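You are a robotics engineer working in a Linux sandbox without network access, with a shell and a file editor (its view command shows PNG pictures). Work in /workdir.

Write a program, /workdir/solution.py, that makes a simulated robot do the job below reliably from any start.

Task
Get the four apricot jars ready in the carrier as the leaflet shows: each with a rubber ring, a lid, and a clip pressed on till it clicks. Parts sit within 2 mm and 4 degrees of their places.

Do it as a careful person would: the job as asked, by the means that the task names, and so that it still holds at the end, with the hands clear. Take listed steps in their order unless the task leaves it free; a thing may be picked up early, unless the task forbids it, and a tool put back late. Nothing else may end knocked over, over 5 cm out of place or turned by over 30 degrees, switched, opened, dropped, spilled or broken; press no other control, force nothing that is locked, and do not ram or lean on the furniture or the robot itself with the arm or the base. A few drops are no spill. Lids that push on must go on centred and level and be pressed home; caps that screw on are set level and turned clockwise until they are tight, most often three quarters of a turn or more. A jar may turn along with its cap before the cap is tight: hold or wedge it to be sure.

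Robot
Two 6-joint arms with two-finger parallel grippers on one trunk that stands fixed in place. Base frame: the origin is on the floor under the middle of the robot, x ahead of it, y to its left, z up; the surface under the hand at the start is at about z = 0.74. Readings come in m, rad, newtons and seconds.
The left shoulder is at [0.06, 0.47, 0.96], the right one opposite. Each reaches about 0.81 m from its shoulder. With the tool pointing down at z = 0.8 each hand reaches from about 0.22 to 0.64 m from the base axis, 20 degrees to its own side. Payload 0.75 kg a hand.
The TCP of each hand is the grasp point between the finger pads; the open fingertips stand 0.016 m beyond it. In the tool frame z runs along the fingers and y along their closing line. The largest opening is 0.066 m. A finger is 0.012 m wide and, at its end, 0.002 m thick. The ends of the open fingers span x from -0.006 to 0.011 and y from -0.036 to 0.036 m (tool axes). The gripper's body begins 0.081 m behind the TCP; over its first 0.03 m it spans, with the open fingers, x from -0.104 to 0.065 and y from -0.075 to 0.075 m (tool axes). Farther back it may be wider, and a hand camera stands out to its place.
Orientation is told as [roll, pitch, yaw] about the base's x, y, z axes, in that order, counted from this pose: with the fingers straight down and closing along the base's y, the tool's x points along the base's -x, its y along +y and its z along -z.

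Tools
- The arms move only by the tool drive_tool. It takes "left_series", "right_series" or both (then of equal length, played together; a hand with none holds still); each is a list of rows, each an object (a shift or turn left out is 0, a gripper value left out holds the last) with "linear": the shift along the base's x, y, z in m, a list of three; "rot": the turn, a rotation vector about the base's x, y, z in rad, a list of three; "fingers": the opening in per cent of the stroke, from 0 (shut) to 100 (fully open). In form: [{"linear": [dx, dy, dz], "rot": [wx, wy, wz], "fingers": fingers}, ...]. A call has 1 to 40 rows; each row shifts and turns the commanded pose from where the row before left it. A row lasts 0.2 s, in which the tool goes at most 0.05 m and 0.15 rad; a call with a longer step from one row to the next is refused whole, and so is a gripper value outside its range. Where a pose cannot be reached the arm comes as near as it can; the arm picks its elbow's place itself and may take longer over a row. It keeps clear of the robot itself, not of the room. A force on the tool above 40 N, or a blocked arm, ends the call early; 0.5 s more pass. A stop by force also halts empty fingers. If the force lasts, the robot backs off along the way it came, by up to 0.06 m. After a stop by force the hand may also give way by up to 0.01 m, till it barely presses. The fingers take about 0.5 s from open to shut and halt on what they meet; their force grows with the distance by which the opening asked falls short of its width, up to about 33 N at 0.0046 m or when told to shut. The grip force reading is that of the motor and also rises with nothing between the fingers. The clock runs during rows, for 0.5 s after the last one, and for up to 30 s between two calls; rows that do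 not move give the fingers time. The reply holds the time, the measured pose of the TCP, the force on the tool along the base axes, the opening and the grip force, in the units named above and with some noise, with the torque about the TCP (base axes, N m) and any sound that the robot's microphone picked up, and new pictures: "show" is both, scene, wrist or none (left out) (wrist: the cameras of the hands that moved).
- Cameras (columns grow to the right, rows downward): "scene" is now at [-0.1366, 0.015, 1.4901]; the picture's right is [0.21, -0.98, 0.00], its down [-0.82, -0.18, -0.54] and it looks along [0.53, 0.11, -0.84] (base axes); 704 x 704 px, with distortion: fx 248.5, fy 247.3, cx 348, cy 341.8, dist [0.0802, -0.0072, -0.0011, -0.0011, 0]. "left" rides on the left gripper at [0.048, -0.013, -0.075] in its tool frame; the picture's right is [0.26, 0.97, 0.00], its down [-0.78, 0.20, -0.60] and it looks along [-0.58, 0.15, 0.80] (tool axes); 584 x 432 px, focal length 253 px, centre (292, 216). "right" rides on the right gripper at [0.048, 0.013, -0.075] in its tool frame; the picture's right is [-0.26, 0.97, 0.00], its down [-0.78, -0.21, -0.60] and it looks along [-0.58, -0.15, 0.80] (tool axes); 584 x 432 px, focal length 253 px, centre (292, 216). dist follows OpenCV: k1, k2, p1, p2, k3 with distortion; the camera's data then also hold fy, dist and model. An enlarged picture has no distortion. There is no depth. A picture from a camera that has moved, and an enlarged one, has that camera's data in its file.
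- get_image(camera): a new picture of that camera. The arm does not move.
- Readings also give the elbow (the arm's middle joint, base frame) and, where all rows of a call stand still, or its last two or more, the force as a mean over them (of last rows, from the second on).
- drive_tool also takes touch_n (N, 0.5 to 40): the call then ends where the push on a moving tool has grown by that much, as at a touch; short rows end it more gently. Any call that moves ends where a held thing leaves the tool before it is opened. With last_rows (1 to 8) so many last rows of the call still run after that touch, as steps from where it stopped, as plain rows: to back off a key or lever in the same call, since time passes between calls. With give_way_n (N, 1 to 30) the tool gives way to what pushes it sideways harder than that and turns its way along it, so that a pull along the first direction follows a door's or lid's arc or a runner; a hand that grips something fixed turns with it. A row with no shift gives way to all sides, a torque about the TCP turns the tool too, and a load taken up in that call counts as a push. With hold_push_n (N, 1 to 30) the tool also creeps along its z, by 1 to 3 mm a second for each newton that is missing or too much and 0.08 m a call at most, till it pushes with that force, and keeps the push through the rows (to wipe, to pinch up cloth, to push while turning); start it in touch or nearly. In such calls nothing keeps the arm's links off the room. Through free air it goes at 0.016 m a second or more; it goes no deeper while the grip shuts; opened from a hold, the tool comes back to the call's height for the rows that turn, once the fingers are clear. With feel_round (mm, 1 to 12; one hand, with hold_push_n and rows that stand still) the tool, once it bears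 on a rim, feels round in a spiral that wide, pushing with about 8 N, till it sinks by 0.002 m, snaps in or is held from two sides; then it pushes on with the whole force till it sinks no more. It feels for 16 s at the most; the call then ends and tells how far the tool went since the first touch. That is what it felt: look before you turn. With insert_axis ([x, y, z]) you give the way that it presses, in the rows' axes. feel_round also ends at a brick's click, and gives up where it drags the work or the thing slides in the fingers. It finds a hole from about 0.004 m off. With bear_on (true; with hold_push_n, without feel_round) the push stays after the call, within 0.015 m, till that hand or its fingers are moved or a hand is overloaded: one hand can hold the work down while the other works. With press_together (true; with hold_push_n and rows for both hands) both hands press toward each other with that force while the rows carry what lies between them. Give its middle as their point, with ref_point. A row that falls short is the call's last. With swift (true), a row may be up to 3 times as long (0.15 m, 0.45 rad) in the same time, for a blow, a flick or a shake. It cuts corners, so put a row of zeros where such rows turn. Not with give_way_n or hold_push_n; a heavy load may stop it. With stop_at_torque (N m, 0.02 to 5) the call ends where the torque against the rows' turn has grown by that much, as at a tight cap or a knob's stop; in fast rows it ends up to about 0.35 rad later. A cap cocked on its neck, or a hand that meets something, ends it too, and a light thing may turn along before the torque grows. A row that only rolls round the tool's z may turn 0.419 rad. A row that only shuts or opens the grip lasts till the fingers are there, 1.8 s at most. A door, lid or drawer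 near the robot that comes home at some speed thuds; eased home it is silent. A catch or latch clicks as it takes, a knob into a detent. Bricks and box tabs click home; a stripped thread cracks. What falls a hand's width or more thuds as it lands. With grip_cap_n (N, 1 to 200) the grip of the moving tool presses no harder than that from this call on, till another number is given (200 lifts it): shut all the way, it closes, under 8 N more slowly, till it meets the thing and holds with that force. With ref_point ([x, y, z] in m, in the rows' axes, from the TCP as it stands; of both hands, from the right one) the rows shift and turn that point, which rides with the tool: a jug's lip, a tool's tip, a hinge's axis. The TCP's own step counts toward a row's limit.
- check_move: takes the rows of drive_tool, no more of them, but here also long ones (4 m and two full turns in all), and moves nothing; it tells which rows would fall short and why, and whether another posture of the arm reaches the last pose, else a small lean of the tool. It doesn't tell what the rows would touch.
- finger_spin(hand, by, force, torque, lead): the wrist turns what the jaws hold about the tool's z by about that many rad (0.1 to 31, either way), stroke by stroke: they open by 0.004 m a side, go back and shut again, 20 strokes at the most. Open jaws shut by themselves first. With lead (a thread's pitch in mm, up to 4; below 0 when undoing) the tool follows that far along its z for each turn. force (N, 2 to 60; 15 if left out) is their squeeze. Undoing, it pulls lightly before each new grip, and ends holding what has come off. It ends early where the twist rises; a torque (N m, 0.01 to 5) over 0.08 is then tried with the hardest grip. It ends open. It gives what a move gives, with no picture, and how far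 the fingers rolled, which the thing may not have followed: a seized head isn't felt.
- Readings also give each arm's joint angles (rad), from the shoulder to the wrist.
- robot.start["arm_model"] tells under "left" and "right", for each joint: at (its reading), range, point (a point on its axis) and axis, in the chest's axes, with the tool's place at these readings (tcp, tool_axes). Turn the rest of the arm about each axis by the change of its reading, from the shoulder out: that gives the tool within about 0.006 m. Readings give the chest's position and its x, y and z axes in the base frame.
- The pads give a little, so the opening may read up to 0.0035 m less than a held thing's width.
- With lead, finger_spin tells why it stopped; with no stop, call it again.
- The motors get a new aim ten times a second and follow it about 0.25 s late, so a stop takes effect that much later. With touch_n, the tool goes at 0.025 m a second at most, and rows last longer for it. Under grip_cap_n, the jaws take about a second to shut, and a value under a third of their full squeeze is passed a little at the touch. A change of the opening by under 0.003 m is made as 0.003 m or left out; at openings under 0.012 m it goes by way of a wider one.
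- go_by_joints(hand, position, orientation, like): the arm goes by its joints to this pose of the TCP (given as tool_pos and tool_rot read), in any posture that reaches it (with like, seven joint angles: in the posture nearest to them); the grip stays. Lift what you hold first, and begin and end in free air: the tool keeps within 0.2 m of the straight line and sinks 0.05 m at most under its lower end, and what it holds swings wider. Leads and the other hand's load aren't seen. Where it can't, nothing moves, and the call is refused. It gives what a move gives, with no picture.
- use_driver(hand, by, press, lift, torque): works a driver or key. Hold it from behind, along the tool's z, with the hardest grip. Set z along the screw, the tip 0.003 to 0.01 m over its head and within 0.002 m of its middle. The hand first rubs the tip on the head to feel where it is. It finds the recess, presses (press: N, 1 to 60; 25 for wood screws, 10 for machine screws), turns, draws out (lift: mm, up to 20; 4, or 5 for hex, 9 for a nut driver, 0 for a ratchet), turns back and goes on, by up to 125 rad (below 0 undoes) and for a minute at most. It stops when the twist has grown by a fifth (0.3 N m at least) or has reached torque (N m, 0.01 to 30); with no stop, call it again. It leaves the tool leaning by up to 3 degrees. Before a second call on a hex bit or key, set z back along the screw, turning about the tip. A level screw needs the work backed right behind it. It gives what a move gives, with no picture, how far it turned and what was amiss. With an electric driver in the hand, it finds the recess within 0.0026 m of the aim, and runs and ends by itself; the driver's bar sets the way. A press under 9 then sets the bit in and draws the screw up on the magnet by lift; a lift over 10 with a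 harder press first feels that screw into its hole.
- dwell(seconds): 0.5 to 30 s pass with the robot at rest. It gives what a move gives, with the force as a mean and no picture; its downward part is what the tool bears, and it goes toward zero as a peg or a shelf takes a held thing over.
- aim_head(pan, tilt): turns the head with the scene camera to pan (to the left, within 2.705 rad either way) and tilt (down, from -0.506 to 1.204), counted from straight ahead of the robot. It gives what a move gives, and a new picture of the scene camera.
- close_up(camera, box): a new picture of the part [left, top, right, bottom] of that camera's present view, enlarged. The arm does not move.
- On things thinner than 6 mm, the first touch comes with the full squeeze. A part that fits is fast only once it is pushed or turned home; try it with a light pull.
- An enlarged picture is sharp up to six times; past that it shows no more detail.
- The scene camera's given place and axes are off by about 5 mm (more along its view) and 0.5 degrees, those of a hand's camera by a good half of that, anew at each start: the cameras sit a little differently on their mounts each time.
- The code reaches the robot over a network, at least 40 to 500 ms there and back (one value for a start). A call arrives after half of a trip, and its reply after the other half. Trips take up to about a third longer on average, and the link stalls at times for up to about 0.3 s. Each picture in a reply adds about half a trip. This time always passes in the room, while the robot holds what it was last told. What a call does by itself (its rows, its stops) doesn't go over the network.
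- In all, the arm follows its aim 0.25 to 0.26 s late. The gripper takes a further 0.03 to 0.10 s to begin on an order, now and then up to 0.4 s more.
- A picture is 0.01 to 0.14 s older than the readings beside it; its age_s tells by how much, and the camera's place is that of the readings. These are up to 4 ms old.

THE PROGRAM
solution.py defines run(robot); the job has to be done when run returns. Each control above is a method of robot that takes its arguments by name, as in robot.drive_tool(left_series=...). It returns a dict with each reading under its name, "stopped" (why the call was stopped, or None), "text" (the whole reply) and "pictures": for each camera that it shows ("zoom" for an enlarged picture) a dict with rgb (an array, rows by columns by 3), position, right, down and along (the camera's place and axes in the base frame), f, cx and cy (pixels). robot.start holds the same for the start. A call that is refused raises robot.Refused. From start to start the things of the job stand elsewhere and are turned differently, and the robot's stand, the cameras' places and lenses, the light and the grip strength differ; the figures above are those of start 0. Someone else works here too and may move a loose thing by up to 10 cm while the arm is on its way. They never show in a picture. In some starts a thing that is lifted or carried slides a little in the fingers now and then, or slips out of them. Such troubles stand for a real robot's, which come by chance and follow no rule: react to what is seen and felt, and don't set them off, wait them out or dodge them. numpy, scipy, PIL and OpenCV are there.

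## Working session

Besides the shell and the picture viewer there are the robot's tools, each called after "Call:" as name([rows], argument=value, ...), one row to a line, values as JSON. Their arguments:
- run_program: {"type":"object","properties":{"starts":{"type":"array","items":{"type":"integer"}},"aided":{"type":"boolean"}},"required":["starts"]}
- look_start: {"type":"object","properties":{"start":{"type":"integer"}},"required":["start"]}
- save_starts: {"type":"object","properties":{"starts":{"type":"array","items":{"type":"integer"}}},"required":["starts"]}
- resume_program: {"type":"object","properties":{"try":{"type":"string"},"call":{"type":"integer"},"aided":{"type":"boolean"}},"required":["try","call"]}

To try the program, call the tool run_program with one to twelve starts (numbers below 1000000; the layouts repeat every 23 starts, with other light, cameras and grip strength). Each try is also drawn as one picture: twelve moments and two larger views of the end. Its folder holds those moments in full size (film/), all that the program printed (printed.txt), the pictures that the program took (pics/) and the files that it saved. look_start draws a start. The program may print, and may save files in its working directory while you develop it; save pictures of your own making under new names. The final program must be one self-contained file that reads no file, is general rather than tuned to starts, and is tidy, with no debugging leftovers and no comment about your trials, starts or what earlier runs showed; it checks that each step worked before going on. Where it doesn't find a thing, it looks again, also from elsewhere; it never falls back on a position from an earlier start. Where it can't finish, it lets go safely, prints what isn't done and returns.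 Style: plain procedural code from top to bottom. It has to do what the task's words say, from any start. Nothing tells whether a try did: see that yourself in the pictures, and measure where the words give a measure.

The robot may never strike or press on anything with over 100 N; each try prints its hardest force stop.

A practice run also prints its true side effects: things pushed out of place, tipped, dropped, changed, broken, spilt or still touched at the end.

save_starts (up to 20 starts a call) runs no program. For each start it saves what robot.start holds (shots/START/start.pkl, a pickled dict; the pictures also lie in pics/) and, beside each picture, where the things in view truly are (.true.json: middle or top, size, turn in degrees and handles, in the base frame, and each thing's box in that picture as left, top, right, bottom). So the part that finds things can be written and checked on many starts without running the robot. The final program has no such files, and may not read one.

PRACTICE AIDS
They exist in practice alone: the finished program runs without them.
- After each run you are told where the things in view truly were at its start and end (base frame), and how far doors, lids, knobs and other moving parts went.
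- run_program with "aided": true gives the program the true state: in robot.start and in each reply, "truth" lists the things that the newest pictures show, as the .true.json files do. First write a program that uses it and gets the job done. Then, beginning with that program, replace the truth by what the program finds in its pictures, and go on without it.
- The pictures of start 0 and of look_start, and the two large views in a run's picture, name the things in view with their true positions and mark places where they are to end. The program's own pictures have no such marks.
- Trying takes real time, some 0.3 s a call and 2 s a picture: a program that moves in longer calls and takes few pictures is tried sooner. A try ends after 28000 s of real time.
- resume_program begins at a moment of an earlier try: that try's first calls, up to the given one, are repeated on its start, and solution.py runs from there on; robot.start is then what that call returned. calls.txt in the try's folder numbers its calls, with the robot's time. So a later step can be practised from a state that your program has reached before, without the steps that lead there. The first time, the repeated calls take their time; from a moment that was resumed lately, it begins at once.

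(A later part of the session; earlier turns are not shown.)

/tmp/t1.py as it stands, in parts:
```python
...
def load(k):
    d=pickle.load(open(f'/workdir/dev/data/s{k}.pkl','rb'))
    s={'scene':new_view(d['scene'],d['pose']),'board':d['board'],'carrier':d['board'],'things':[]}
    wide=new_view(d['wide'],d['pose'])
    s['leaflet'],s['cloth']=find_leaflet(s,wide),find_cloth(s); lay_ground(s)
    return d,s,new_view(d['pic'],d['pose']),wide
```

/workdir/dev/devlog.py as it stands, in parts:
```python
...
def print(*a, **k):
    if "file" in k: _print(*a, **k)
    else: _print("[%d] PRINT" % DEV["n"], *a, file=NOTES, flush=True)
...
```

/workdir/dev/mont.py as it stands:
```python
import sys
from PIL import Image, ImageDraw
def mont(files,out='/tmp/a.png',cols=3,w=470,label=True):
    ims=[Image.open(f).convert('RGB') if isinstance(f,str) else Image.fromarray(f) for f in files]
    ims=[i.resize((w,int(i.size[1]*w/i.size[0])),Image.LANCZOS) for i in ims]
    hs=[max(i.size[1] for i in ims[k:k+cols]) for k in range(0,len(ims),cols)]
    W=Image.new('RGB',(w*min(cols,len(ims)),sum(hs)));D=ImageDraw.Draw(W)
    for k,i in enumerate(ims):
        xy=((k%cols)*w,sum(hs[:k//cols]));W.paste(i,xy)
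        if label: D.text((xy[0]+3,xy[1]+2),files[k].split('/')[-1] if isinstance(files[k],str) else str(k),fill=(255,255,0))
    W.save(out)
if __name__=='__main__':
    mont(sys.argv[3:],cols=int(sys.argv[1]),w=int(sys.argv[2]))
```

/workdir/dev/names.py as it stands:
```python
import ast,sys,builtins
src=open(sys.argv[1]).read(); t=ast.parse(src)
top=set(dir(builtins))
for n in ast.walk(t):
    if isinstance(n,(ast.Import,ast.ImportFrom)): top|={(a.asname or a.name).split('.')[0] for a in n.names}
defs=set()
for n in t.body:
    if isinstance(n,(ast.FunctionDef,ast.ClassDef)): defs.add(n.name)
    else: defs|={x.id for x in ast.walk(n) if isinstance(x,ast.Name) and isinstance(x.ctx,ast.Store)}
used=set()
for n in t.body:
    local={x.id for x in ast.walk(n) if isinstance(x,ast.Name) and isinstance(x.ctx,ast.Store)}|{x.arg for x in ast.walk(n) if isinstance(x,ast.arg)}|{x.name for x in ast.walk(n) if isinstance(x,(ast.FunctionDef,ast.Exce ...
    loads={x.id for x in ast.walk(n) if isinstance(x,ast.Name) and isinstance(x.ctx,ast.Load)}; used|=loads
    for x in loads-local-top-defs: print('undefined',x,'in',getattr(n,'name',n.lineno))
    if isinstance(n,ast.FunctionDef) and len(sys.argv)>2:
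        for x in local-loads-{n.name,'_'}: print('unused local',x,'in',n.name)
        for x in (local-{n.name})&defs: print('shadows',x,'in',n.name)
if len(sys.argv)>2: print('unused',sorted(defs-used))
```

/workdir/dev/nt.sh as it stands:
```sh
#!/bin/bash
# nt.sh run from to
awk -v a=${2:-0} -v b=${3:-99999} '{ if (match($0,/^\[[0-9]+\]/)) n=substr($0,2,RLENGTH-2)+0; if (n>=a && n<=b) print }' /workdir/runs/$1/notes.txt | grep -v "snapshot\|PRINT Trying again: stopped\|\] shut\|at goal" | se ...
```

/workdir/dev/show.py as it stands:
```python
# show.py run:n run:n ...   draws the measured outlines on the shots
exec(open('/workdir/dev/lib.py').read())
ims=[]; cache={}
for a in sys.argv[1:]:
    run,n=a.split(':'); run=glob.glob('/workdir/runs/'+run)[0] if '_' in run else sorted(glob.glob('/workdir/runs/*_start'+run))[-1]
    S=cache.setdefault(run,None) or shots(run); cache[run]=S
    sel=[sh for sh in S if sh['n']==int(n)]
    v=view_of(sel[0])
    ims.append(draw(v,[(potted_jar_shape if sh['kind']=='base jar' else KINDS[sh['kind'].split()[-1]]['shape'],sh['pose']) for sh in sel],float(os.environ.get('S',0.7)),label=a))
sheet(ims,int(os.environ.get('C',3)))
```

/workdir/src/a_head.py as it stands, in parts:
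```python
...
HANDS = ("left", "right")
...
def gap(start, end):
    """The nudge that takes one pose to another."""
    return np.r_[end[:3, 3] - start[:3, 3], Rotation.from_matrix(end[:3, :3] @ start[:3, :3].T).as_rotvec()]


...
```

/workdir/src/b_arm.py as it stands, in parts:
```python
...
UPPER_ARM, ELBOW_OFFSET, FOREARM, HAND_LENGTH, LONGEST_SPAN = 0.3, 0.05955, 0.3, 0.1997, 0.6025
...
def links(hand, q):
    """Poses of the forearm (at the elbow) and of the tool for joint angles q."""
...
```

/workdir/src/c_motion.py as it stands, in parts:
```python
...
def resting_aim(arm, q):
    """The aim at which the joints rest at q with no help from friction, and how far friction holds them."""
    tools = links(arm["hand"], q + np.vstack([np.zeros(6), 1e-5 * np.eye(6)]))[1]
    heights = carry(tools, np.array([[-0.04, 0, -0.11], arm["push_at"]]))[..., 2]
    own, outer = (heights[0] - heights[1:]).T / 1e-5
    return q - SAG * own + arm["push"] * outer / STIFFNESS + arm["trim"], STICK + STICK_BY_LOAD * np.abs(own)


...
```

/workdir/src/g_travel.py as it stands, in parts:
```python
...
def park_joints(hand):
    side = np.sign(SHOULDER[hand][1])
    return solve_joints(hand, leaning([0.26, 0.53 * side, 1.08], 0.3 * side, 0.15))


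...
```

View /tmp/a.png

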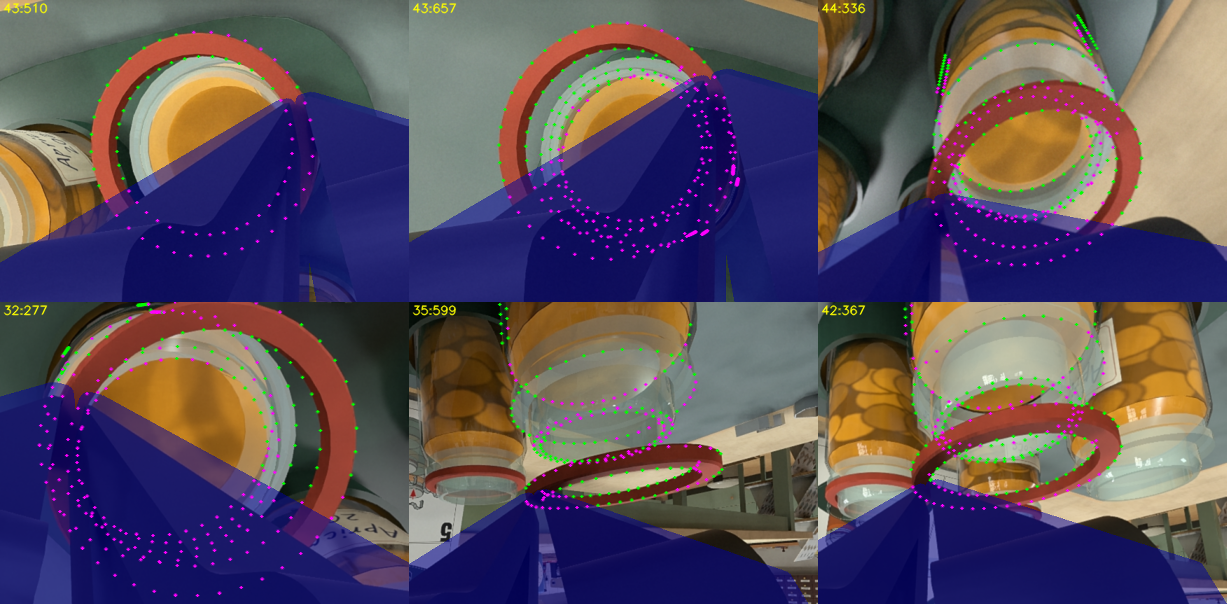

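```bash
cd /workdir; cat > /tmp/b9.py <<'E'
exec(open('/workdir/dev/lib.py').read())
import pickle
np.set_printoptions(precision=2, suppress=True, linewidth=200)
for k,st in enumerate((23,24,25,32,35,42,43,44)):
  L = pickle.load(open('/workdir/runs/036_start%d/log.pkl'%st,'rb'))
  for j,h in enumerate(HANDS):
    R=[]
    for d,nx in zip(L,L[1:]):
        if d['call']=='drive_tool' and h+'_series' in d['kw'] and len(d['kw'][h+'_series'])==2 and 'fingers' in d['kw'][h+'_series'][0]:
            q=d['q'][h]; a=d['aim'][h]; f,T=links(h,q); w=2.8*(d['load'][h]=='jar')
            out=np.array([np.cos(q[0]),np.sin(q[0]),0])
            tq=(9.04*(T[:3,3]-HAND_LENGTH*T[:3,2]-f[:3,3])+(3.43+w)*(T[:3,3]-f[:3,3]))@out
            R.append((d['n'],tq,1000*(a-q)[2],q[0],q[1],q[2],1000*(a-q)[1]))
    R=np.array(R); print(st,h,len(R),'elbow aim-q median %.0f'%np.median(R[:,2]),'tq max %.2f'%R[:,1].max())
    last=-99
    for r in R[R[:,2]<-28]:
        if r[0]-last>25: print('      ',r); last=r[0]
E
python3 /tmp/b9.py
```

```text
23 left 27 elbow aim-q median -8 tq max 4.97
23 right 20 elbow aim-q median -7 tq max 4.97
24 left 16 elbow aim-q median -13 tq max 4.99
24 right 29 elbow aim-q median -7 tq max 4.96
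25 left 37 elbow aim-q median -6 tq max 4.92
25 right 18 elbow aim-q median 9 tq max 4.14
32 left 45 elbow aim-q median 4 tq max 4.94
32 right 12 elbow aim-q median -4 tq max 4.23
35 left 28 elbow aim-q median 8 tq max 4.93
35 right 20 elbow aim-q median -7 tq max 4.91
42 left 57 elbow aim-q median -0 tq max 4.93
42 right 10 elbow aim-q median -6 tq max 4.26
43 left 31 elbow aim-q median -8 tq max 4.96
43 right 69 elbow aim-q median -26 tq max 4.87
       [688.     3.92 -50.51   0.74   0.83   1.1   -6.51]
       [728.     4.03 -29.52   0.66   0.91   0.87 -16.36]
       [824.     3.88 -34.25   0.82   0.85   1.13 -14.2 ]
       [892.     3.88 -28.37   0.82   0.82   0.95 -16.59]
       [936.     3.87 -43.03   0.82   0.82   0.97  -0.92]
       [1118.      3.9   -71.09    0.88    0.94    0.92    6.17]
       [1176.      3.92  -61.86    0.88    0.95    0.89   -4.34]
       [1229.      3.99  -30.51    0.6     0.9     0.96  -18.04]
       [1489.      3.67  -38.84    1.06    1.06    0.99   -7.47]
       [1520.      3.91  -31.72    0.88    0.98    0.88  -20.97]
       [1546.      3.51  -36.13    1.05    1.04    1.12  -10.03]
       [1592.      3.71  -37.64    1.08    1.1     0.92   -5.79]
       [1622.      3.91  -35.56    0.88    0.96    0.9   -16.01]
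       [1668.      3.98  -30.81    0.85    1.04    0.71  -19.43]
44 left 16 elbow aim-q median -11 tq max 4.93
44 right 30 elbow aim-q median -5 tq max 4.85
```

```bash
cd /workdir; cat > /tmp/c1.py <<'E'
exec(open('/workdir/dev/lib.py').read())
import pickle
np.set_printoptions(precision=2, suppress=True, linewidth=200)
L = pickle.load(open('/workdir/runs/036_start43/log.pkl','rb')); h='right'; last=-99
for d,nx in zip(L,L[1:]):
    if d['call']=='drive_tool' and h+'_series' in d['kw'] and (len(d['kw'][h+'_series'])==2 and 'fingers' in d['kw'][h+'_series'][0] or abs(d['q'][h]-park_joints(h)).max()<0.1) and d['n']<1300:
        q=d['q'][h]; a=d['aim'][h]; f,T=links(h,q); w=2.8*(d['load'][h]=='jar')
        out=np.array([np.cos(q[0]),np.sin(q[0]),0])
        tq=(9.04*(T[:3,3]-HAND_LENGTH*T[:3,2]-f[:3,3])+(3.43+w)*(T[:3,3]-f[:3,3]))@out
        print(d['n'],'t %.0f'%d['time_s'],'tq %.2f'%tq,np.round(1000*(a-q)).astype(int),q[:3],'PARK' if abs(q-park_joints(h)).max()<0.1 else '')
E
python3 /tmp/c1.py
```

```text
4 t 9 tq 3.82 [ 643  378  -49    5 -179  344] [-0.28 -0.6   2.04] PARK
75 t 214 tq 3.82 [  921   779    35  -658 -1006  2741] [-0.29 -0.6   2.05] PARK
116 t 302 tq 3.33 [ -1 -19  -9   6  -1   3] [0.86 0.83 1.21] 
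129 t 329 tq 4.76 [  2 -24  -9  -7  -3   2] [0.68 0.9  1.  ] 
133 t 340 tq 3.82 [ 734 1153 -736  382 -664  811] [-0.29 -0.6   2.04] PARK
170 t 420 tq 2.91 [  1 -22  -9   1   3   2] [0.75 0.82 1.47] 
183 t 452 tq 4.87 [  2 -18 -21  -1   5   0] [0.81 0.95 1.07] 
187 t 465 tq 3.82 [ 1171  1204  -643  -821  -920 -1924] [-0.29 -0.59  2.03] PARK
195 t 482 tq 3.73 [  0 -25  -8  -5  -8  -3] [0.82 0.95 1.11] 
205 t 502 tq 4.85 [  0 -22 -11   1  -4  -8] [0.82 0.96 1.09] 
207 t 512 tq 3.82 [ 1118  1428  -977  -871  -916 -1948] [-0.3  -0.6   2.04] PARK
243 t 590 tq 3.41 [  2 -22  -9   3  -4   1] [0.96 0.77 1.25] 
263 t 633 tq 4.41 [  2 -15 -22  -6  16  -1] [0.74 0.79 1.14] 
267 t 643 tq 3.81 [1101 1178 -892 -236 -264 1076] [-0.3  -0.59  2.03] PARK
505 t 1167 tq 3.33 [  5 -12 -25 -12  10  14] [0.25 0.86 1.28] 
519 t 1198 tq 3.76 [ -1 -16 -24   4   7 -14] [0.75 0.84 1.01] 
523 t 1211 tq 3.81 [ 1163  1328  -859  -860  -495 -2097] [-0.3  -0.6   2.04] PARK
538 t 1242 tq 3.76 [  1 -18 -12  -7   3  -2] [0.54 0.84 1.13] 
543 t 1251 tq 4.79 [ 10 -16 -16 -10   9 -21] [0.54 0.83 1.14] 
545 t 1259 tq 3.81 [ 833 1313 -985  168 -688 -302] [-0.29 -0.59  2.03] PARK
551 t 1272 tq 3.82 [ 761 1251 -899  343 -605  857] [-0.31 -0.6   2.04] PARK
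557 t 1284 tq 3.82 [ 756 1247 -889  353 -612  856] [-0.31 -0.59  2.04] PARK
563 t 1297 tq 3.82 [ 753 1248 -883  357 -618  853] [-0.3  -0.6   2.04] PARK
569 t 1310 tq 3.81 [ 742 1253 -889  360 -622  841] [-0.29 -0.6   2.05] PARK
575 t 1322 tq 3.82 [ 757 1250 -889  352 -614  854] [-0.31 -0.6   2.04] PARK
581 t 1335 tq 3.82 [ 764 1251 -892  349 -612  862] [-0.31 -0.6   2.05] PARK
587 t 1348 tq 3.82 [ 760 1251 -896  352 -608  862] [-0.31 -0.6   2.05] PARK
593 t 1361 tq 3.82 [ 767 1246 -891  348 -609  866] [-0.32 -0.59  2.04] PARK
599 t 1373 tq 3.82 [ 755 1241 -883  356 -615  854] [-0.3  -0.59  2.04] PARK
605 t 1386 tq 3.82 [ 758 1245 -890  355 -612  855] [-0.31 -0.6   2.05] PARK
611 t 1399 tq 3.82 [ 763 1248 -894  352 -608  864] [-0.31 -0.59  2.05] PARK
617 t 1412 tq 3.82 [ 755 1250 -887  353 -612  854] [-0.3  -0.6   2.04] PARK
623 t 1424 tq 3.82 [ 758 1248 -887  356 -613  858] [-0.31 -0.6   2.04] PARK
629 t 1437 tq 3.82 [ 748 1254 -889  360 -613  847] [-0.3  -0.6   2.04] PARK
635 t 1450 tq 3.82 [ 749 1253 -886  355 -616  850] [-0.3  -0.6   2.04] PARK
652 t 1481 tq 3.63 [  7 -15 -19 -14   3  19] [0.18 1.04 0.97] 
688 t 1565 tq 3.92 [  3  -7 -51  18  22 -27] [0.74 0.83 1.1 ] 
695 t 1587 tq 3.53 [  5 -16 -28 -22   7  28] [0.17 1.01 1.08] 
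697 t 1595 tq 3.82 [ 488 1556 -987  961 -728 1610] [-0.32 -0.6   2.05] PARK
712 t 1622 tq 3.30 [  2 -20 -16   5   5   4] [0.12 0.87 1.31] 
728 t 1654 tq 4.03 [  3 -16 -30  -5   0   7] [0.66 0.91 0.87] 
732 t 1667 tq 3.82 [  968  1374 -1125    26  -612  1555] [-0.3  -0.59  2.03] PARK
750 t 1702 tq 3.27 [  1 -14 -33  -8  12   9] [0.38 0.91 1.1 ] 
762 t 1728 tq 3.71 [  3 -15 -26  -1   3  -1] [0.69 0.69 1.18] 
766 t 1738 tq 3.82 [1043 1182 -877 -136 -376   42] [-0.32 -0.59  2.03] PARK
778 t 1758 tq 3.70 [  4 -21 -15  -1  -8   7] [0.35 0.99 0.96] 
789 t 1779 tq 3.90 [  1 -19 -26   5   3  -3] [0.76 0.8  1.  ] 
793 t 1792 tq 3.81 [ 1305  1388 -1145  -490  -320  -848] [-0.32 -0.59  2.03] PARK
809 t 1823 tq 3.51 [  7 -27  -9 -18   0  18] [0.21 0.96 1.17] 
824 t 1853 tq 3.88 [  4 -14 -34   3   6 -16] [0.82 0.85 1.13] 
828 t 1865 tq 3.81 [  982  1371 -1155    23  -589  1567] [-0.31 -0.58  2.02] PARK
845 t 1895 tq 2.71 [ 11 -18 -11  -9   3   8] [0.22 0.59 1.77] 
859 t 1922 tq 3.69 [  5 -17 -24  -3  -2   3] [0.7  0.71 1.14] 
863 t 1932 tq 3.82 [1025 1168 -883 -131 -359  546] [-0.31 -0.59  2.03] PARK
880 t 1962 tq 3.43 [  8 -13 -27  -9  15  -2] [0.28 1.   0.97] 
892 t 1987 tq 3.88 [  3 -17 -28  -2   2  -1] [0.82 0.82 0.95] 
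896 t 1999 tq 3.81 [ 959 1206 -832  366 -625  847] [-0.31 -0.59  2.02] PARK
913 t 2033 tq 3.88 [  3 -10 -35   3   6   1] [0.75 0.83 0.95] 
936 t 2081 tq 3.87 [  4  -1 -43  -2  13  -5] [0.82 0.82 0.97] 
942 t 2093 tq 3.88 [  4  -6 -34   2   8  -3] [0.75 0.83 0.95] 
944 t 2101 tq 3.81 [ 1070  1399 -1181   130  -427  -293] [-0.32 -0.6   2.05] PARK
950 t 2114 tq 3.82 [ 973 1235 -867  362 -621  343] [-0.32 -0.61  2.05] PARK
956 t 2127 tq 3.82 [ 1056  1170 -1152   120   -88   592] [-0.32 -0.6   2.04] PARK
967 t 2158 tq 3.82 [ 969  764 -306    7 -559   40] [-0.31 -0.6   2.04] PARK
973 t 2180 tq 3.82 [ 771 1173 -966  136 -275   27] [-0.31 -0.59  2.04] PARK
979 t 2198 tq 3.82 [1160  469   54    3 -624   34] [-0.31 -0.59  2.05] PARK
991 t 2231 tq 3.82 [  72 1105 -543  727  -30 1058] [-0.31 -0.59  2.04] PARK
999 t 2254 tq 3.82 [ 832  131  364    0 -596   48] [-0.31 -0.59  2.04] PARK
1007 t 2276 tq 3.82 [ 429 1179 -865  338 -574  910] [-0.31 -0.6   2.04] PARK
1021 t 2313 tq 3.82 [ 209 1112 -764  342 -615  909] [-0.32 -0.6   2.06] PARK
1032 t 2345 tq 3.82 [ 981  761 -313    4 -550   48] [-0.32 -0.59  2.04] PARK
1038 t 2367 tq 3.81 [ 776 1168 -966  134 -273   32] [-0.32 -0.59  2.04] PARK
1044 t 2386 tq 3.82 [1172  463   57    2 -622   40] [-0.33 -0.59  2.05] PARK
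1056 t 2421 tq 3.81 [  888  1201 -1017  -173   181  1473] [-0.32 -0.59  2.03] PARK
1064 t 2444 tq 3.82 [ 825  132  351   -1 -585   40] [-0.3  -0.59  2.05] PARK
1072 t 2466 tq 3.82 [ 416 1178 -859  339 -582  898] [-0.29 -0.59  2.03] PARK
1086 t 2502 tq 3.82 [ 207 1101 -748  340 -625  909] [-0.32 -0.59  2.04] PARK
1099 t 2531 tq 1.91 [  6 -18 -28  43 -13 -51] [0.72 0.63 2.1 ] 
1118 t 2574 tq 3.90 [  0   6 -71  37  26 -59] [0.88 0.94 0.92] 
1123 t 2582 tq 3.86 [  2  -1 -61  24  26 -44] [0.88 0.87 0.98] 
1128 t 2590 tq 3.81 [  3   2 -67  19  29 -36] [0.88 0.82 1.03] 
1135 t 2605 tq 1.83 [ 10 -11 -26  38 -11 -46] [0.73 0.65 2.1 ] 
1137 t 2615 tq 3.82 [ 1050  1114    43 -1969  -805  -539] [-0.31 -0.6   2.06] PARK
1157 t 2663 tq 1.94 [  9 -15 -23  28  -9 -36] [0.71 0.63 2.09] 
1176 t 2704 tq 3.92 [  4  -4 -62  25  28 -39] [0.88 0.95 0.89] 
1182 t 2717 tq 1.99 [  7 -13 -21  37  -8 -37] [0.7  0.63 2.08] 
1184 t 2728 tq 3.82 [ 1020  1126    27 -1981  -817  -506] [-0.31 -0.59  2.05] PARK
1198 t 2764 tq 3.99 [  5 -21 -18   9  -8  -3] [0.6  0.9  0.95] 
1211 t 2789 tq 3.99 [ 10 -17 -24 -11  -4   7] [0.73 0.86 1.03] 
1215 t 2801 tq 3.82 [  969  1370 -1155    27  -587  1552] [-0.3  -0.58  2.02] PARK
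1229 t 2832 tq 3.99 [  8 -18 -31  -1   2   6] [0.6  0.9  0.96] 
1245 t 2864 tq 3.99 [ 10 -17 -27 -12   1  15] [0.73 0.85 1.04] 
1249 t 2877 tq 3.82 [  977  1371 -1160    24  -579  1564] [-0.31 -0.58  2.03] PARK
1262 t 2905 tq 3.95 [  8 -16 -26 -23   2  11] [0.81 0.89 1.02] 
1279 t 2938 tq 3.95 [ 11 -18 -25 -18   4   8] [0.81 0.89 1.01] 
1283 t 2950 tq 3.81 [  984  1373 -1151    20  -589  1566] [-0.31 -0.58  2.02] PARK
```

```bash
cd /workdir; cat > /tmp/c2.py <<'E'
exec(open('/workdir/dev/lib.py').read())
import pickle
np.set_printoptions(precision=1, suppress=True, linewidth=200)
for st in (23,24,25,32,35,42,43,44):
  L = pickle.load(open('/workdir/runs/036_start%d/log.pkl'%st,'rb'))
  for h in HANDS:
    arm=dict(hand=h,push=0,push_at=np.zeros(3),trim=np.zeros(6)); R=[]
    for d,nx in zip(L,L[1:]):
        if d['call']=='drive_tool' and h+'_series' in d['kw'] and nx['call']=='close_up' and nx['kw']['camera']==h and d['load'][h]!='jar':
            q=d['q'][h]; R.append(np.r_[d['n'],1000*gap(links(h,resting_aim(arm,q)[0])[1],links(h,nx['aim'][h])[1])])
    R=np.array(R); print(st,h[0],'stops',[d['n'] for d in L if d.get('stopped')][:9] if h=='left' else '',' '.join('%d:%s'%(p[0,0],np.round(np.median(p[:,1:4],0)).astype(int)) for p in np.array_split(R,max(2,len(R)//14))))
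E
python3 /tmp/c2.py
```

```text
23 l stops [] 77:[ 1  2 -1] 571:[ 0  0 -1]
23 r stops  107:[-1  0  2] 396:[0 1 2]
24 l stops [] 79:[1 0 0] 221:[ 1 -2  0]
24 r stops  101:[0 1 0] 363:[ 0  1 -1] 492:[-1  0 -2]
25 l stops [89, 199, 827] 80:[0 0 0] 331:[0 0 0] 570:[ 2  1 -1]
25 r stops  246:[ 0 -3  1] 401:[ 0 -3  1]
32 l stops [] 79:[-2  0  0] 291:[-2  1 -1] 569:[-1  2  0] 694:[ 1  3 -1] 774:[ 0  4 -2] 825:[ 1  2 -2] 882:[ 0  3 -4] 1004:[ 1  3 -2]
32 r stops  211:[ 0  0 -1] 499:[ 0 -2 -3] 854:[ 1 -2 -3]
35 l stops [] 81:[ 0  1 -2] 481:[-3  1 -2]
35 r stops  264:[ 0  0 -1] 618:[ 0  1 -1]
42 l stops [177] 78:[0 0 0] 269:[-1  0  0] 524:[-1  1  1] 658:[-2  0 -1] 742:[-2  0  0] 800:[-2  0  0] 859:[-1  0  0] 1018:[-2  0  0]
42 r stops  293:[ 0 -1 -1] 530:[ 1 -1 -1] 753:[ 1 -2 -2]
43 l stops [281, 309, 337, 361, 390, 420, 447] 79:[1 0 0] 408:[ 1  0 -2] 1010:[ 1  0 -2]
43 r stops  107:[1 1 1] 555:[2 2 1] 642:[2 3 2] 797:[1 3 2] 916:[3 5 1] 1019:[2 5 2] 1093:[0 5 2] 1256:[-1  4  2] 1375:[0 5 2] 1549:[-2  5  3]
44 l stops [] 80:[0 0 0] 548:[ 0 -1  0]
44 r stops  107:[ 0  0 -1] 325:[ 0 -1 -1] 441:[ 0  0 -1]
```

```bash
cd /workdir; for r in 23 24 25 44; do echo "== $r"; W=150 bash dev/nt.sh 036_start$r | grep "SEAT\|recentre\|Setback\|PLAN lid\|press" | grep -v "press 2 " | sed 's/ tilt 0 yaw [-0-9]*//; s/open.*//; s/ tw 0.0//' | awk '!/SEAT jar/' | cut -c1-110; done
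```

```text
== 23
[174] recentre 1 (1.2 -1.3 0.0) twist 0.0
[265] recentre 3 (0.1 0.4 0.0) twist 0.0
[306] SEAT ring 0 0.74 (0.8 -0.6) jar (-0.5 1.1) TRUE (-0.0 1.0 0.4) jar (-0.0 1.0 0.0)
[333] SEAT ring 1 0.76 (1.3 -0.6) jar (-0.8 -0.4) TRUE (-0.0 -1.0 0.4) jar (-0.0 0.0 0.0)
[363] SEAT ring 2 0.67 (0.9 -0.7) jar (-0.5 -0.9) TRUE (-0.0 -1.0 0.4) jar (-0.0 -1.0 0.0)
[395] SEAT ring 3 0.68 (0.5 0.6) jar (-0.5 1.1) TRUE (-0.0 2.0 0.4) jar (-0.0 1.0 0.0)
[397] PLAN lid 0 @154,-335,3 t15 right 8 18 tilt 28 cost 0.9 seat
[429] SEAT lid 0 0.96 (-0.3 0.2) jar (-0.7 1.1) TRUE (-1.0 1.0 -0.2) jar (-0.0 1.0 0.0)
[431] PLAN lid 1 @-43,-330,5 t0 right 10 6 tilt 53 cost 3.5 seat
[461] SEAT lid 1 0.96 (-0.4 -0.2) jar (-1.0 -0.4) TRUE (-1.0 0.0 -0.2) jar (-0.0 -1.0 0.0)
[463] PLAN lid 2 @33,-330,5 t0 right 5 23 tilt 22 cost 0.6 seat
[491] SEAT lid 2 0.95 (0.5 -0.1) jar (-0.7 -0.8) TRUE (-0.0 -1.0 -0.2) jar (-0.0 -1.0 0.0)
[493] PLAN lid 3 @-43,-250,5 t0 right 9 21 tilt 48 cost 0.7 seat
[519] SEAT lid 3 0.95 (0.1 0.3) jar (-0.6 1.1) TRUE (-0.0 2.0 -0.2) jar (-0.0 1.0 0.0)
[559] press 14 (0.6 -0.5 -1.8) F [ 1.  2. 20.] 
[567] SEAT clip 0 0.73 (0.1 -0.1) tw -0.6 jar (-1.1 0.5) TRUE ? jar (-1.0 1.0 0.0)
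[590] press 14 (0.4 -0.3 -2.9) F [ 2. -2. 18.] 
[598] SEAT clip 1 0.73 (0.2 0.1) tw 0.3 jar (-1.7 -0.6) TRUE (-1.0 0.0 0.1) jar (-1.0 0.0 0.0)
[606] recentre 1 (0.3 0.2 0.0) twist 0.3
[617] SEAT clip 1 0.79 (0.2 0.1) tw -0.0 jar (-0.8 1.3) TRUE (-0.0 2.0 0.1) jar (-0.0 2.0 0.0)
[622] recentre 1 (0.8 -1.3 0.0) twist -0.0
[659] press 17 (0.2 0.5 -2.2) F [-1.  3. 22.] 
[667] SEAT clip 2 0.74 (-0.3 0.1) tw -0.0 jar (-0.7 0.4) TRUE (-1.0 1.0 0.1) jar (-1.0 1.0 0.0)
[682] PRINT Setback: the lid is not seen under the clip
[720] press 17 (0.5 -0.3 -3.1) F [ 6. -6. 20.] 
[728] SEAT clip 3 0.78 (-0.1 -0.2) tw 0.7 jar (-0.9 1.2) TRUE (-1.0 1.0 0.1) jar (-1.0 1.0 0.0)
[737] recentre 3 (1.1 -1.7 0.0) twist 0.7
[753] SEAT clip 2 0.76 (-0.3 0.1) tw -0.6 jar (-0.2 -0.5) TRUE (-0.0 0.0 0.1) jar (-0.0 0.0 0.0)
[753] SEAT clip 3 0.81 (-0.1 -0.2) tw -0.2 jar (-1.3 0.3) TRUE (-1.0 1.0 0.1) jar (-1.0 1.0 0.0)
== 24
[279] SEAT ring 0 0.75 (0.5 0.1) jar (-1.6 0.6) TRUE (-1.0 1.0 0.4) jar (-1.0 1.0 0.0)
[313] SEAT ring 1 0.79 (0.1 0.1) jar (-1.4 -0.1) TRUE (-1.0 0.0 0.4) jar (-1.0 0.0 0.0)
[347] SEAT ring 2 0.72 (1.3 0.3) jar (-1.3 -0.4) TRUE (-0.0 -0.0 0.4) jar (-1.0 -0.0 0.0)
[381] SEAT ring 3 0.68 (0.1 0.0) jar (-1.1 -0.1) TRUE (-1.0 0.0 0.4) jar (-1.0 0.0 0.0)
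[383] PLAN lid 0 @117,-341,6 t0 right 9 9 tilt 48 cost 0.7 seat
[412] SEAT lid 0 0.90 (-0.4 -0.1) jar (-1.5 0.5) TRUE (-2.0 1.0 -0.2) jar (-1.0 1.0 0.0)
[414] PLAN lid 1 @-62,-363,5 t0 right 9 9 tilt 48 cost 1.3 seat
[443] SEAT lid 1 0.91 (-0.2 -0.3) jar (-1.4 -0.2) TRUE (-2.0 0.0 -0.2) jar (-1.0 -1.0 0.0)
[445] PLAN lid 2 @33,-330,5 t0 right 4 9 tilt 12 cost 0.6 seat
[470] SEAT lid 2 0.76 (-1.8 0.6) jar (-1.4 -0.5) TRUE (-1.0 -0.0 -0.2) jar (-1.0 -0.0 0.0)
[472] PLAN lid 2 @-46,-45,105 t0 right 4 21 tilt 12 cost 1.2 seat
[497] SEAT lid 2 0.91 (0.1 1.0) jar (-1.4 -0.5) TRUE (-1.0 1.0 -0.2) jar (-1.0 -0.0 0.0)
[499] PLAN lid 3 @-62,-216,5 t0 right 6 17 tilt 30 cost 0.7 seat
[526] SEAT lid 3 0.93 (-0.6 -0.1) jar (-1.2 -0.2) TRUE (-2.0 0.0 -0.2) jar (-1.0 0.0 0.0)
[573] press 8 (1.3 -0.6 -1.6) F [ 1.  2. 14.] 
[581] SEAT clip 0 0.72 (0.2 0.1) tw -0.1 jar (-1.0 0.2) TRUE (-1.0 -0.0 0.1) jar (-1.0 -0.0 0.0)
[611] press 23 (0.4 0.7 -2.6) F [ 8. -8. 26.] 
[619] SEAT clip 1 0.81 (0.2 0.1) jar (-1.2 -0.4) TRUE (-1.0 0.0 0.1) jar (-1.0 0.0 0.0)
[672] press 11 (1.0 -0.3 -2.7) F [ 1.  0. 15.] 
[680] SEAT clip 2 0.77 (-0.2 -0.5) tw -0.9 jar (-0.9 -0.1) TRUE (-1.0 -0.0 0.1) jar (-1.0 -0.0 0.0)
[695] PRINT Setback: the clip is not seen in the hand
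[733] press 20 (0.9 -0.5 -1.6) F [ 8. 12. 23.] 
[741] SEAT clip 3 0.74 (0.2 0.1) tw -0.4 jar (-1.3 -0.1) TRUE ? jar (-2.0 0.0 0.0)
== 25
[90] PRINT Setback: stopped in row 8 (left hand): the held thing left the tool
[200] PRINT Setback: stopped in row 5 (left hand): F 40 N 
[277] SEAT ring 0 0.79 (0.9 0.8) jar (-0.5 0.5) TRUE (1.0 1.0 0.4) jar (-0.0 1.0 0.0)
[336] SEAT ring 1 0.78 (0.8 0.4) jar (-0.6 0.9) TRUE (-0.0 1.0 0.4) jar (-0.0 1.0 0.0)
[370] SEAT ring 2 0.70 (0.7 -0.4) jar (-0.9 0.5) TRUE (-0.0 0.0 0.4) jar (-0.0 0.0 0.0)
[397] SEAT ring 3 0.70 (0.3 0.2) jar (0.6 -0.4) TRUE (1.0 0.0 0.4) jar (1.0 0.0 0.0)
[399] PLAN lid 0 @30,-353,5 t0 right 9 8 tilt 48 cost 1.6 seat
[426] SEAT lid 0 0.94 (-0.0 -1.1) jar (-0.4 0.5) TRUE (-0.0 0.0 -0.2) jar (-0.0 0.0 0.0)
[428] PLAN lid 1 @-112,-243,5 t0 right 3 4 tilt 0 cost 3.6 @-214,-72,-4 t0
[457] PLAN lid 1 @-215,-72,-4 t0 left 5 14 tilt 22 cost 0.6 seat
[487] SEAT lid 1 0.70 (-1.7 -0.6) jar (-0.6 0.9) TRUE (-1.0 2.0 -0.2) jar (-0.0 1.0 0.0)
[489] PLAN lid 1 @44,47,105 t0 left 5 4 tilt 22 cost 1.2 seat
[514] SEAT lid 1 0.71 (-1.4 -0.7) jar (-0.6 0.9) TRUE (-0.0 2.0 -0.2) jar (-0.0 1.0 0.0)
[516] PLAN lid 1 @45,47,105 t0 left 5 4 tilt 22 cost 1.2 seat
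[543] PLAN lid 1 @45,47,105 t0 left 5 16 tilt 22 cost 1.2 seat
[566] SEAT lid 1 0.69 (-1.5 -0.6) jar (-0.6 0.9) TRUE (-1.0 2.0 -0.2) jar (-1.0 1.0 0.0)
[568] PLAN lid 1 @44,47,105 t0 left 5 21 tilt 22 cost 1.2 seat
[598] PLAN lid 2 @-55,-346,5 t0 right 6 18 tilt 30 cost 0.8 seat
[626] SEAT lid 2 0.96 (0.6 0.8) jar (-0.9 0.5) TRUE (-0.0 1.0 -0.2) jar (-0.0 0.0 0.0)
[628] PLAN lid 3 @138,-333,5 t0 right 10 23 tilt 53 cost 1.9 seat
[665] SEAT lid 3 0.88 (-0.4 -0.2) jar (0.6 -0.4) TRUE (-0.0 -1.0 -0.2) jar (-0.0 -1.0 0.0)
[694] press 14 (-0.6 -0.1 -3.5) F [-5.  6. 17.] 
[702] SEAT clip 0 0.67 (0.0 0.5) tw -0.2 jar (-0.4 0.9) TRUE (-0.0 1.0 0.1) jar (-0.0 1.0 0.0)
[724] press 11 (-0.3 -0.8 -3.1) F [-0.  1. 14.] 
[732] SEAT clip 1 0.62 (0.2 -0.4) tw 0.6 jar (-0.3 1.4) TRUE (-0.0 1.0 0.1) jar (-0.0 1.0 0.0)
[741] recentre 1 (0.3 -1.0 0.0) twist 0.6
[755] SEAT clip 1 0.66 (0.2 -0.4) tw 0.1 jar (-0.2 0.5) TRUE (-0.0 0.0 0.1) jar (-0.0 0.0 0.0)
[806] press 11 (-0.8 -0.8 -3.4) F [-4.  5. 15.] 
[814] SEAT clip 2 0.74 (-0.3 -0.4) tw -0.1 jar (-0.7 0.9) TRUE (-0.0 1.0 0.1) jar (-0.0 1.0 0.0)
[828] PRINT Setback: stopped in row 30 (right hand): the held thing left the tool
[857] press 11 (-0.5 -0.1 -3.5) F [-1.  2. 14.] 
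[865] SEAT clip 3 0.69 (0.2 0.1) tw -0.5 jar (0.5 0.4) TRUE ? jar (1.0 0.0 0.0)
== 44
[294] SEAT ring 0 0.82 (0.9 -0.7) jar (-0.2 -0.3) TRUE (-0.0 -1.0 0.4) jar (-0.0 0.0 0.0)
[324] SEAT ring 1 0.82 (0.4 -0.0) jar (-0.8 -0.6) TRUE (-1.0 -1.0 0.4) jar (-1.0 -1.0 0.0)
[349] SEAT ring 2 0.68 (0.0 -0.3) jar (-0.4 -0.1) TRUE (-1.0 0.0 0.4) jar (-1.0 0.0 0.0)
[381] SEAT ring 3 0.66 (0.1 0.3) jar (-0.1 1.1) TRUE (-1.0 1.0 0.4) jar (-0.0 1.0 0.0)
[383] PLAN lid 0 @-131,-268,2 t11 right 1 6 tilt 17 cost 0.0 seat
[410] SEAT lid 0 0.93 (0.8 1.0) jar (-0.2 -0.3) TRUE (-0.0 1.0 -0.2) jar (-0.0 0.0 0.0)
[412] PLAN lid 1 @19,-356,5 t1 right 7 17 tilt 37 cost 0.9 seat
[437] SEAT lid 1 0.91 (0.7 -0.6) jar (-0.8 -0.7) TRUE (-1.0 -1.0 -0.2) jar (-1.0 -1.0 0.0)
[439] PLAN lid 2 @-45,-277,5 t0 right 5 21 tilt 22 cost 0.0 seat
[465] SEAT lid 2 0.93 (-0.0 -0.5) jar (-0.4 -0.1) TRUE (-1.0 -1.0 -0.2) jar (-1.0 0.0 0.0)
[467] PLAN lid 3 @136,-327,5 t0 right 5 7 tilt 22 cost 0.6 seat
[495] SEAT lid 3 0.93 (0.9 -0.6) jar (-0.1 1.1) TRUE (-0.0 0.0 -0.2) jar (-0.0 1.0 0.0)
[524] press 20 (0.6 -1.3 -2.5) F [ 2.  2. 25.] 
[532] SEAT clip 0 0.69 (-0.4 -0.5) tw -0.3 jar (1.4 0.5) TRUE ? jar (1.0 0.0 0.0)
[537] recentre 0 (-1.4 -0.6 0.0) twist -0.3
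[547] SEAT clip 0 0.64 (-0.4 -0.5) tw -0.2 jar (0.0 -0.6) TRUE ? jar (-0.0 -1.0 0.0)
[597] press 14 (0.4 -0.0 -2.4) F [-2. -5. 18.] 
[605] SEAT clip 1 0.68 (-0.3 0.3) tw -0.3 jar (-0.3 0.2) TRUE (-1.0 0.0 0.1) jar (-1.0 0.0 0.0)
[651] press 8 (0.0 0.4 -2.1) F [ 1.  2. 14.] 
[659] SEAT clip 2 0.73 (0.0 0.2) tw 0.3 jar (0.4 1.1) TRUE (-0.0 1.0 0.1) jar (-0.0 1.0 0.0)
[683] press 14 (0.0 -0.2 -2.8) F [-2.  5. 18.] 
[691] SEAT clip 3 0.75 (-0.5 0.3) tw -0.8 jar (1.0 0.9) TRUE (-0.0 1.0 0.1) jar (-0.0 1.0 0.0)
[701] recentre 3 (-0.6 -0.5 -0.0) twist -0.8
[711] SEAT clip 3 0.75 (-0.5 0.3) tw 0.5 jar (1.0 0.1) TRUE (1.0 0.0 0.1) jar (1.0 0.0 0.0)
```

```bash
cd /workdir; W=150 bash dev/nt.sh 036_start23 670 715;  W=150 bash dev/nt.sh 036_start24 682 725; grep -h "base lid" runs/036_*/notes.txt | awk '{printf "%s/%s ", $4, $5}'; python3 dev/show.py 23:682 24:695 42:1052
```

```text
[672] hover clip 0.72/0.72 moved (-0.0 -0.4 0.1) err (0.2 -0.1 -0.7) tilt 123/123 
[682] hold clip 0.63 (1.3 0.2 -0.1 1.8 2.8 2.6) err (0.1 0.2 -0.4) tilt 0/0 
[682] base lid 0.42 31 (-0.7 0.8 -0.1) err (-0.8 0.1 0.1) tilt 0/0 
[682] PRINT Setback: the lid is not seen under the clip
[696] see clip 0.62 moved (-1.0 1.0 -2.0) err (0.1 -0.0 -1.6) tilt 114/120 
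[696] PLAN clip 3 @-121,152,3 t114 left 7 1 tilt 54 cost 3.9 seat
[699] hover clip 0.50/0.75 moved (0.2 -0.4 0.7) err (0.4 -0.4 -1.0) tilt 120/120 
[709] hold clip 0.67 (1.5 -0.3 -1.8 -55.8 39.9 -33.9) err (-0.3 -0.1 -0.9) tilt 4/4 
[709] base lid 0.89 42 (-0.3 0.1 -0.0) err (-0.4 -0.6 0.2) tilt 0/0 
[715] press 2 (0.4 -0.7 -0.9) F [-1.  2.  7.] open 61.8
[682] see clip 0.74 moved (-0.2 0.0 -0.6) err ? 
[682] PLAN clip 3 @-112,-149,5 t90 right 42 1 tilt 1 cost 6.6 @-215,19,-3 t90
[685] hover clip 0.53/0.52 moved (-0.3 -0.0 0.2) err ? 
[695] hold clip 0.37 (-2.8 -0.1 -1.4 -3.0 -4.5 6.0) err ? 
[695] PRINT Setback: the clip is not seen in the hand
[708] see clip 0.75 moved (-1.0 -3.3 -0.8) err ? 
[708] PLAN clip 3 @-113,-152,5 t90 right 6 1 tilt 15 cost 6.5 seat
[711] hover clip 0.78/0.78 moved (-0.2 -0.2 0.1) err ? 
[719] hold clip 0.63 (0.5 0.1 0.2 1.0 -3.1 -6.4) err ? 
[719] base lid 0.90 47 (-0.6 -0.2 0.0) err (-0.5 -0.3 0.2) tilt 0/0 
0.80/39 1.00/26 0.96/48 0.42/31 0.89/42 0.74/26 0.70/28 0.75/36 0.90/47 0.78/32 0.90/27 0.55/18 0.61/20 0.73/32 0.87/59 0.79/48 0.78/36 0.94/47 0.90/47 0.66/27 0.49/36 0.71/30 0.83/40 0.89/39 0.83/39 0.89/40 0.95/53 0.86/38 0.81/51 0.78/29 0.69/27 0.86/37 0.70/26 0.69/24 
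```

View /tmp/a.png

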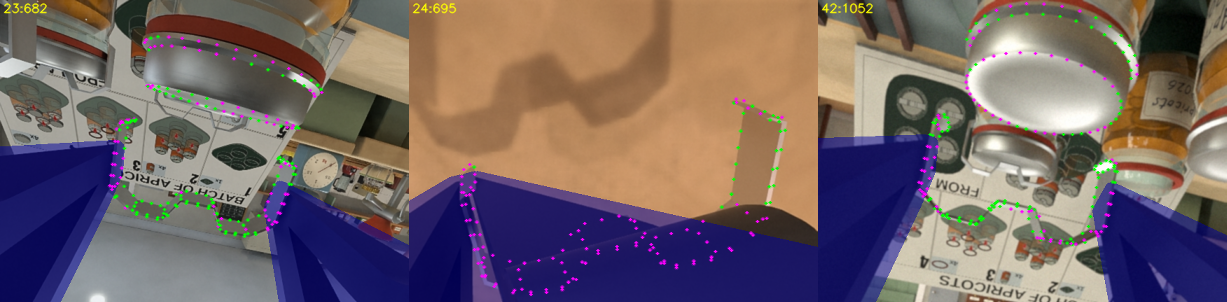

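```bash
cd /workdir; cp -r src src_v3; cat dev/ed.py; cat > /tmp/e1.py <<'E'
exec(open('/workdir/dev/ed.py').read())
E
sed -n 1,20p dev/names.py >/dev/null
```

```text
def sub(path, old, new, count=1):
    path='/workdir/src/'+path if '/' not in path else path
    s=open(path).read(); assert s.count(old)>=1, (path, old); open(path,'w').write(s.replace(old,new,count))
def between(path, a, b, new):
    path='/workdir/src/'+path if '/' not in path else path
    s=open(path).read(); i=s.index(a); j=s.index(b,i) if b else len(s); open(path,'w').write(s[:i]+new+s[j:])
```

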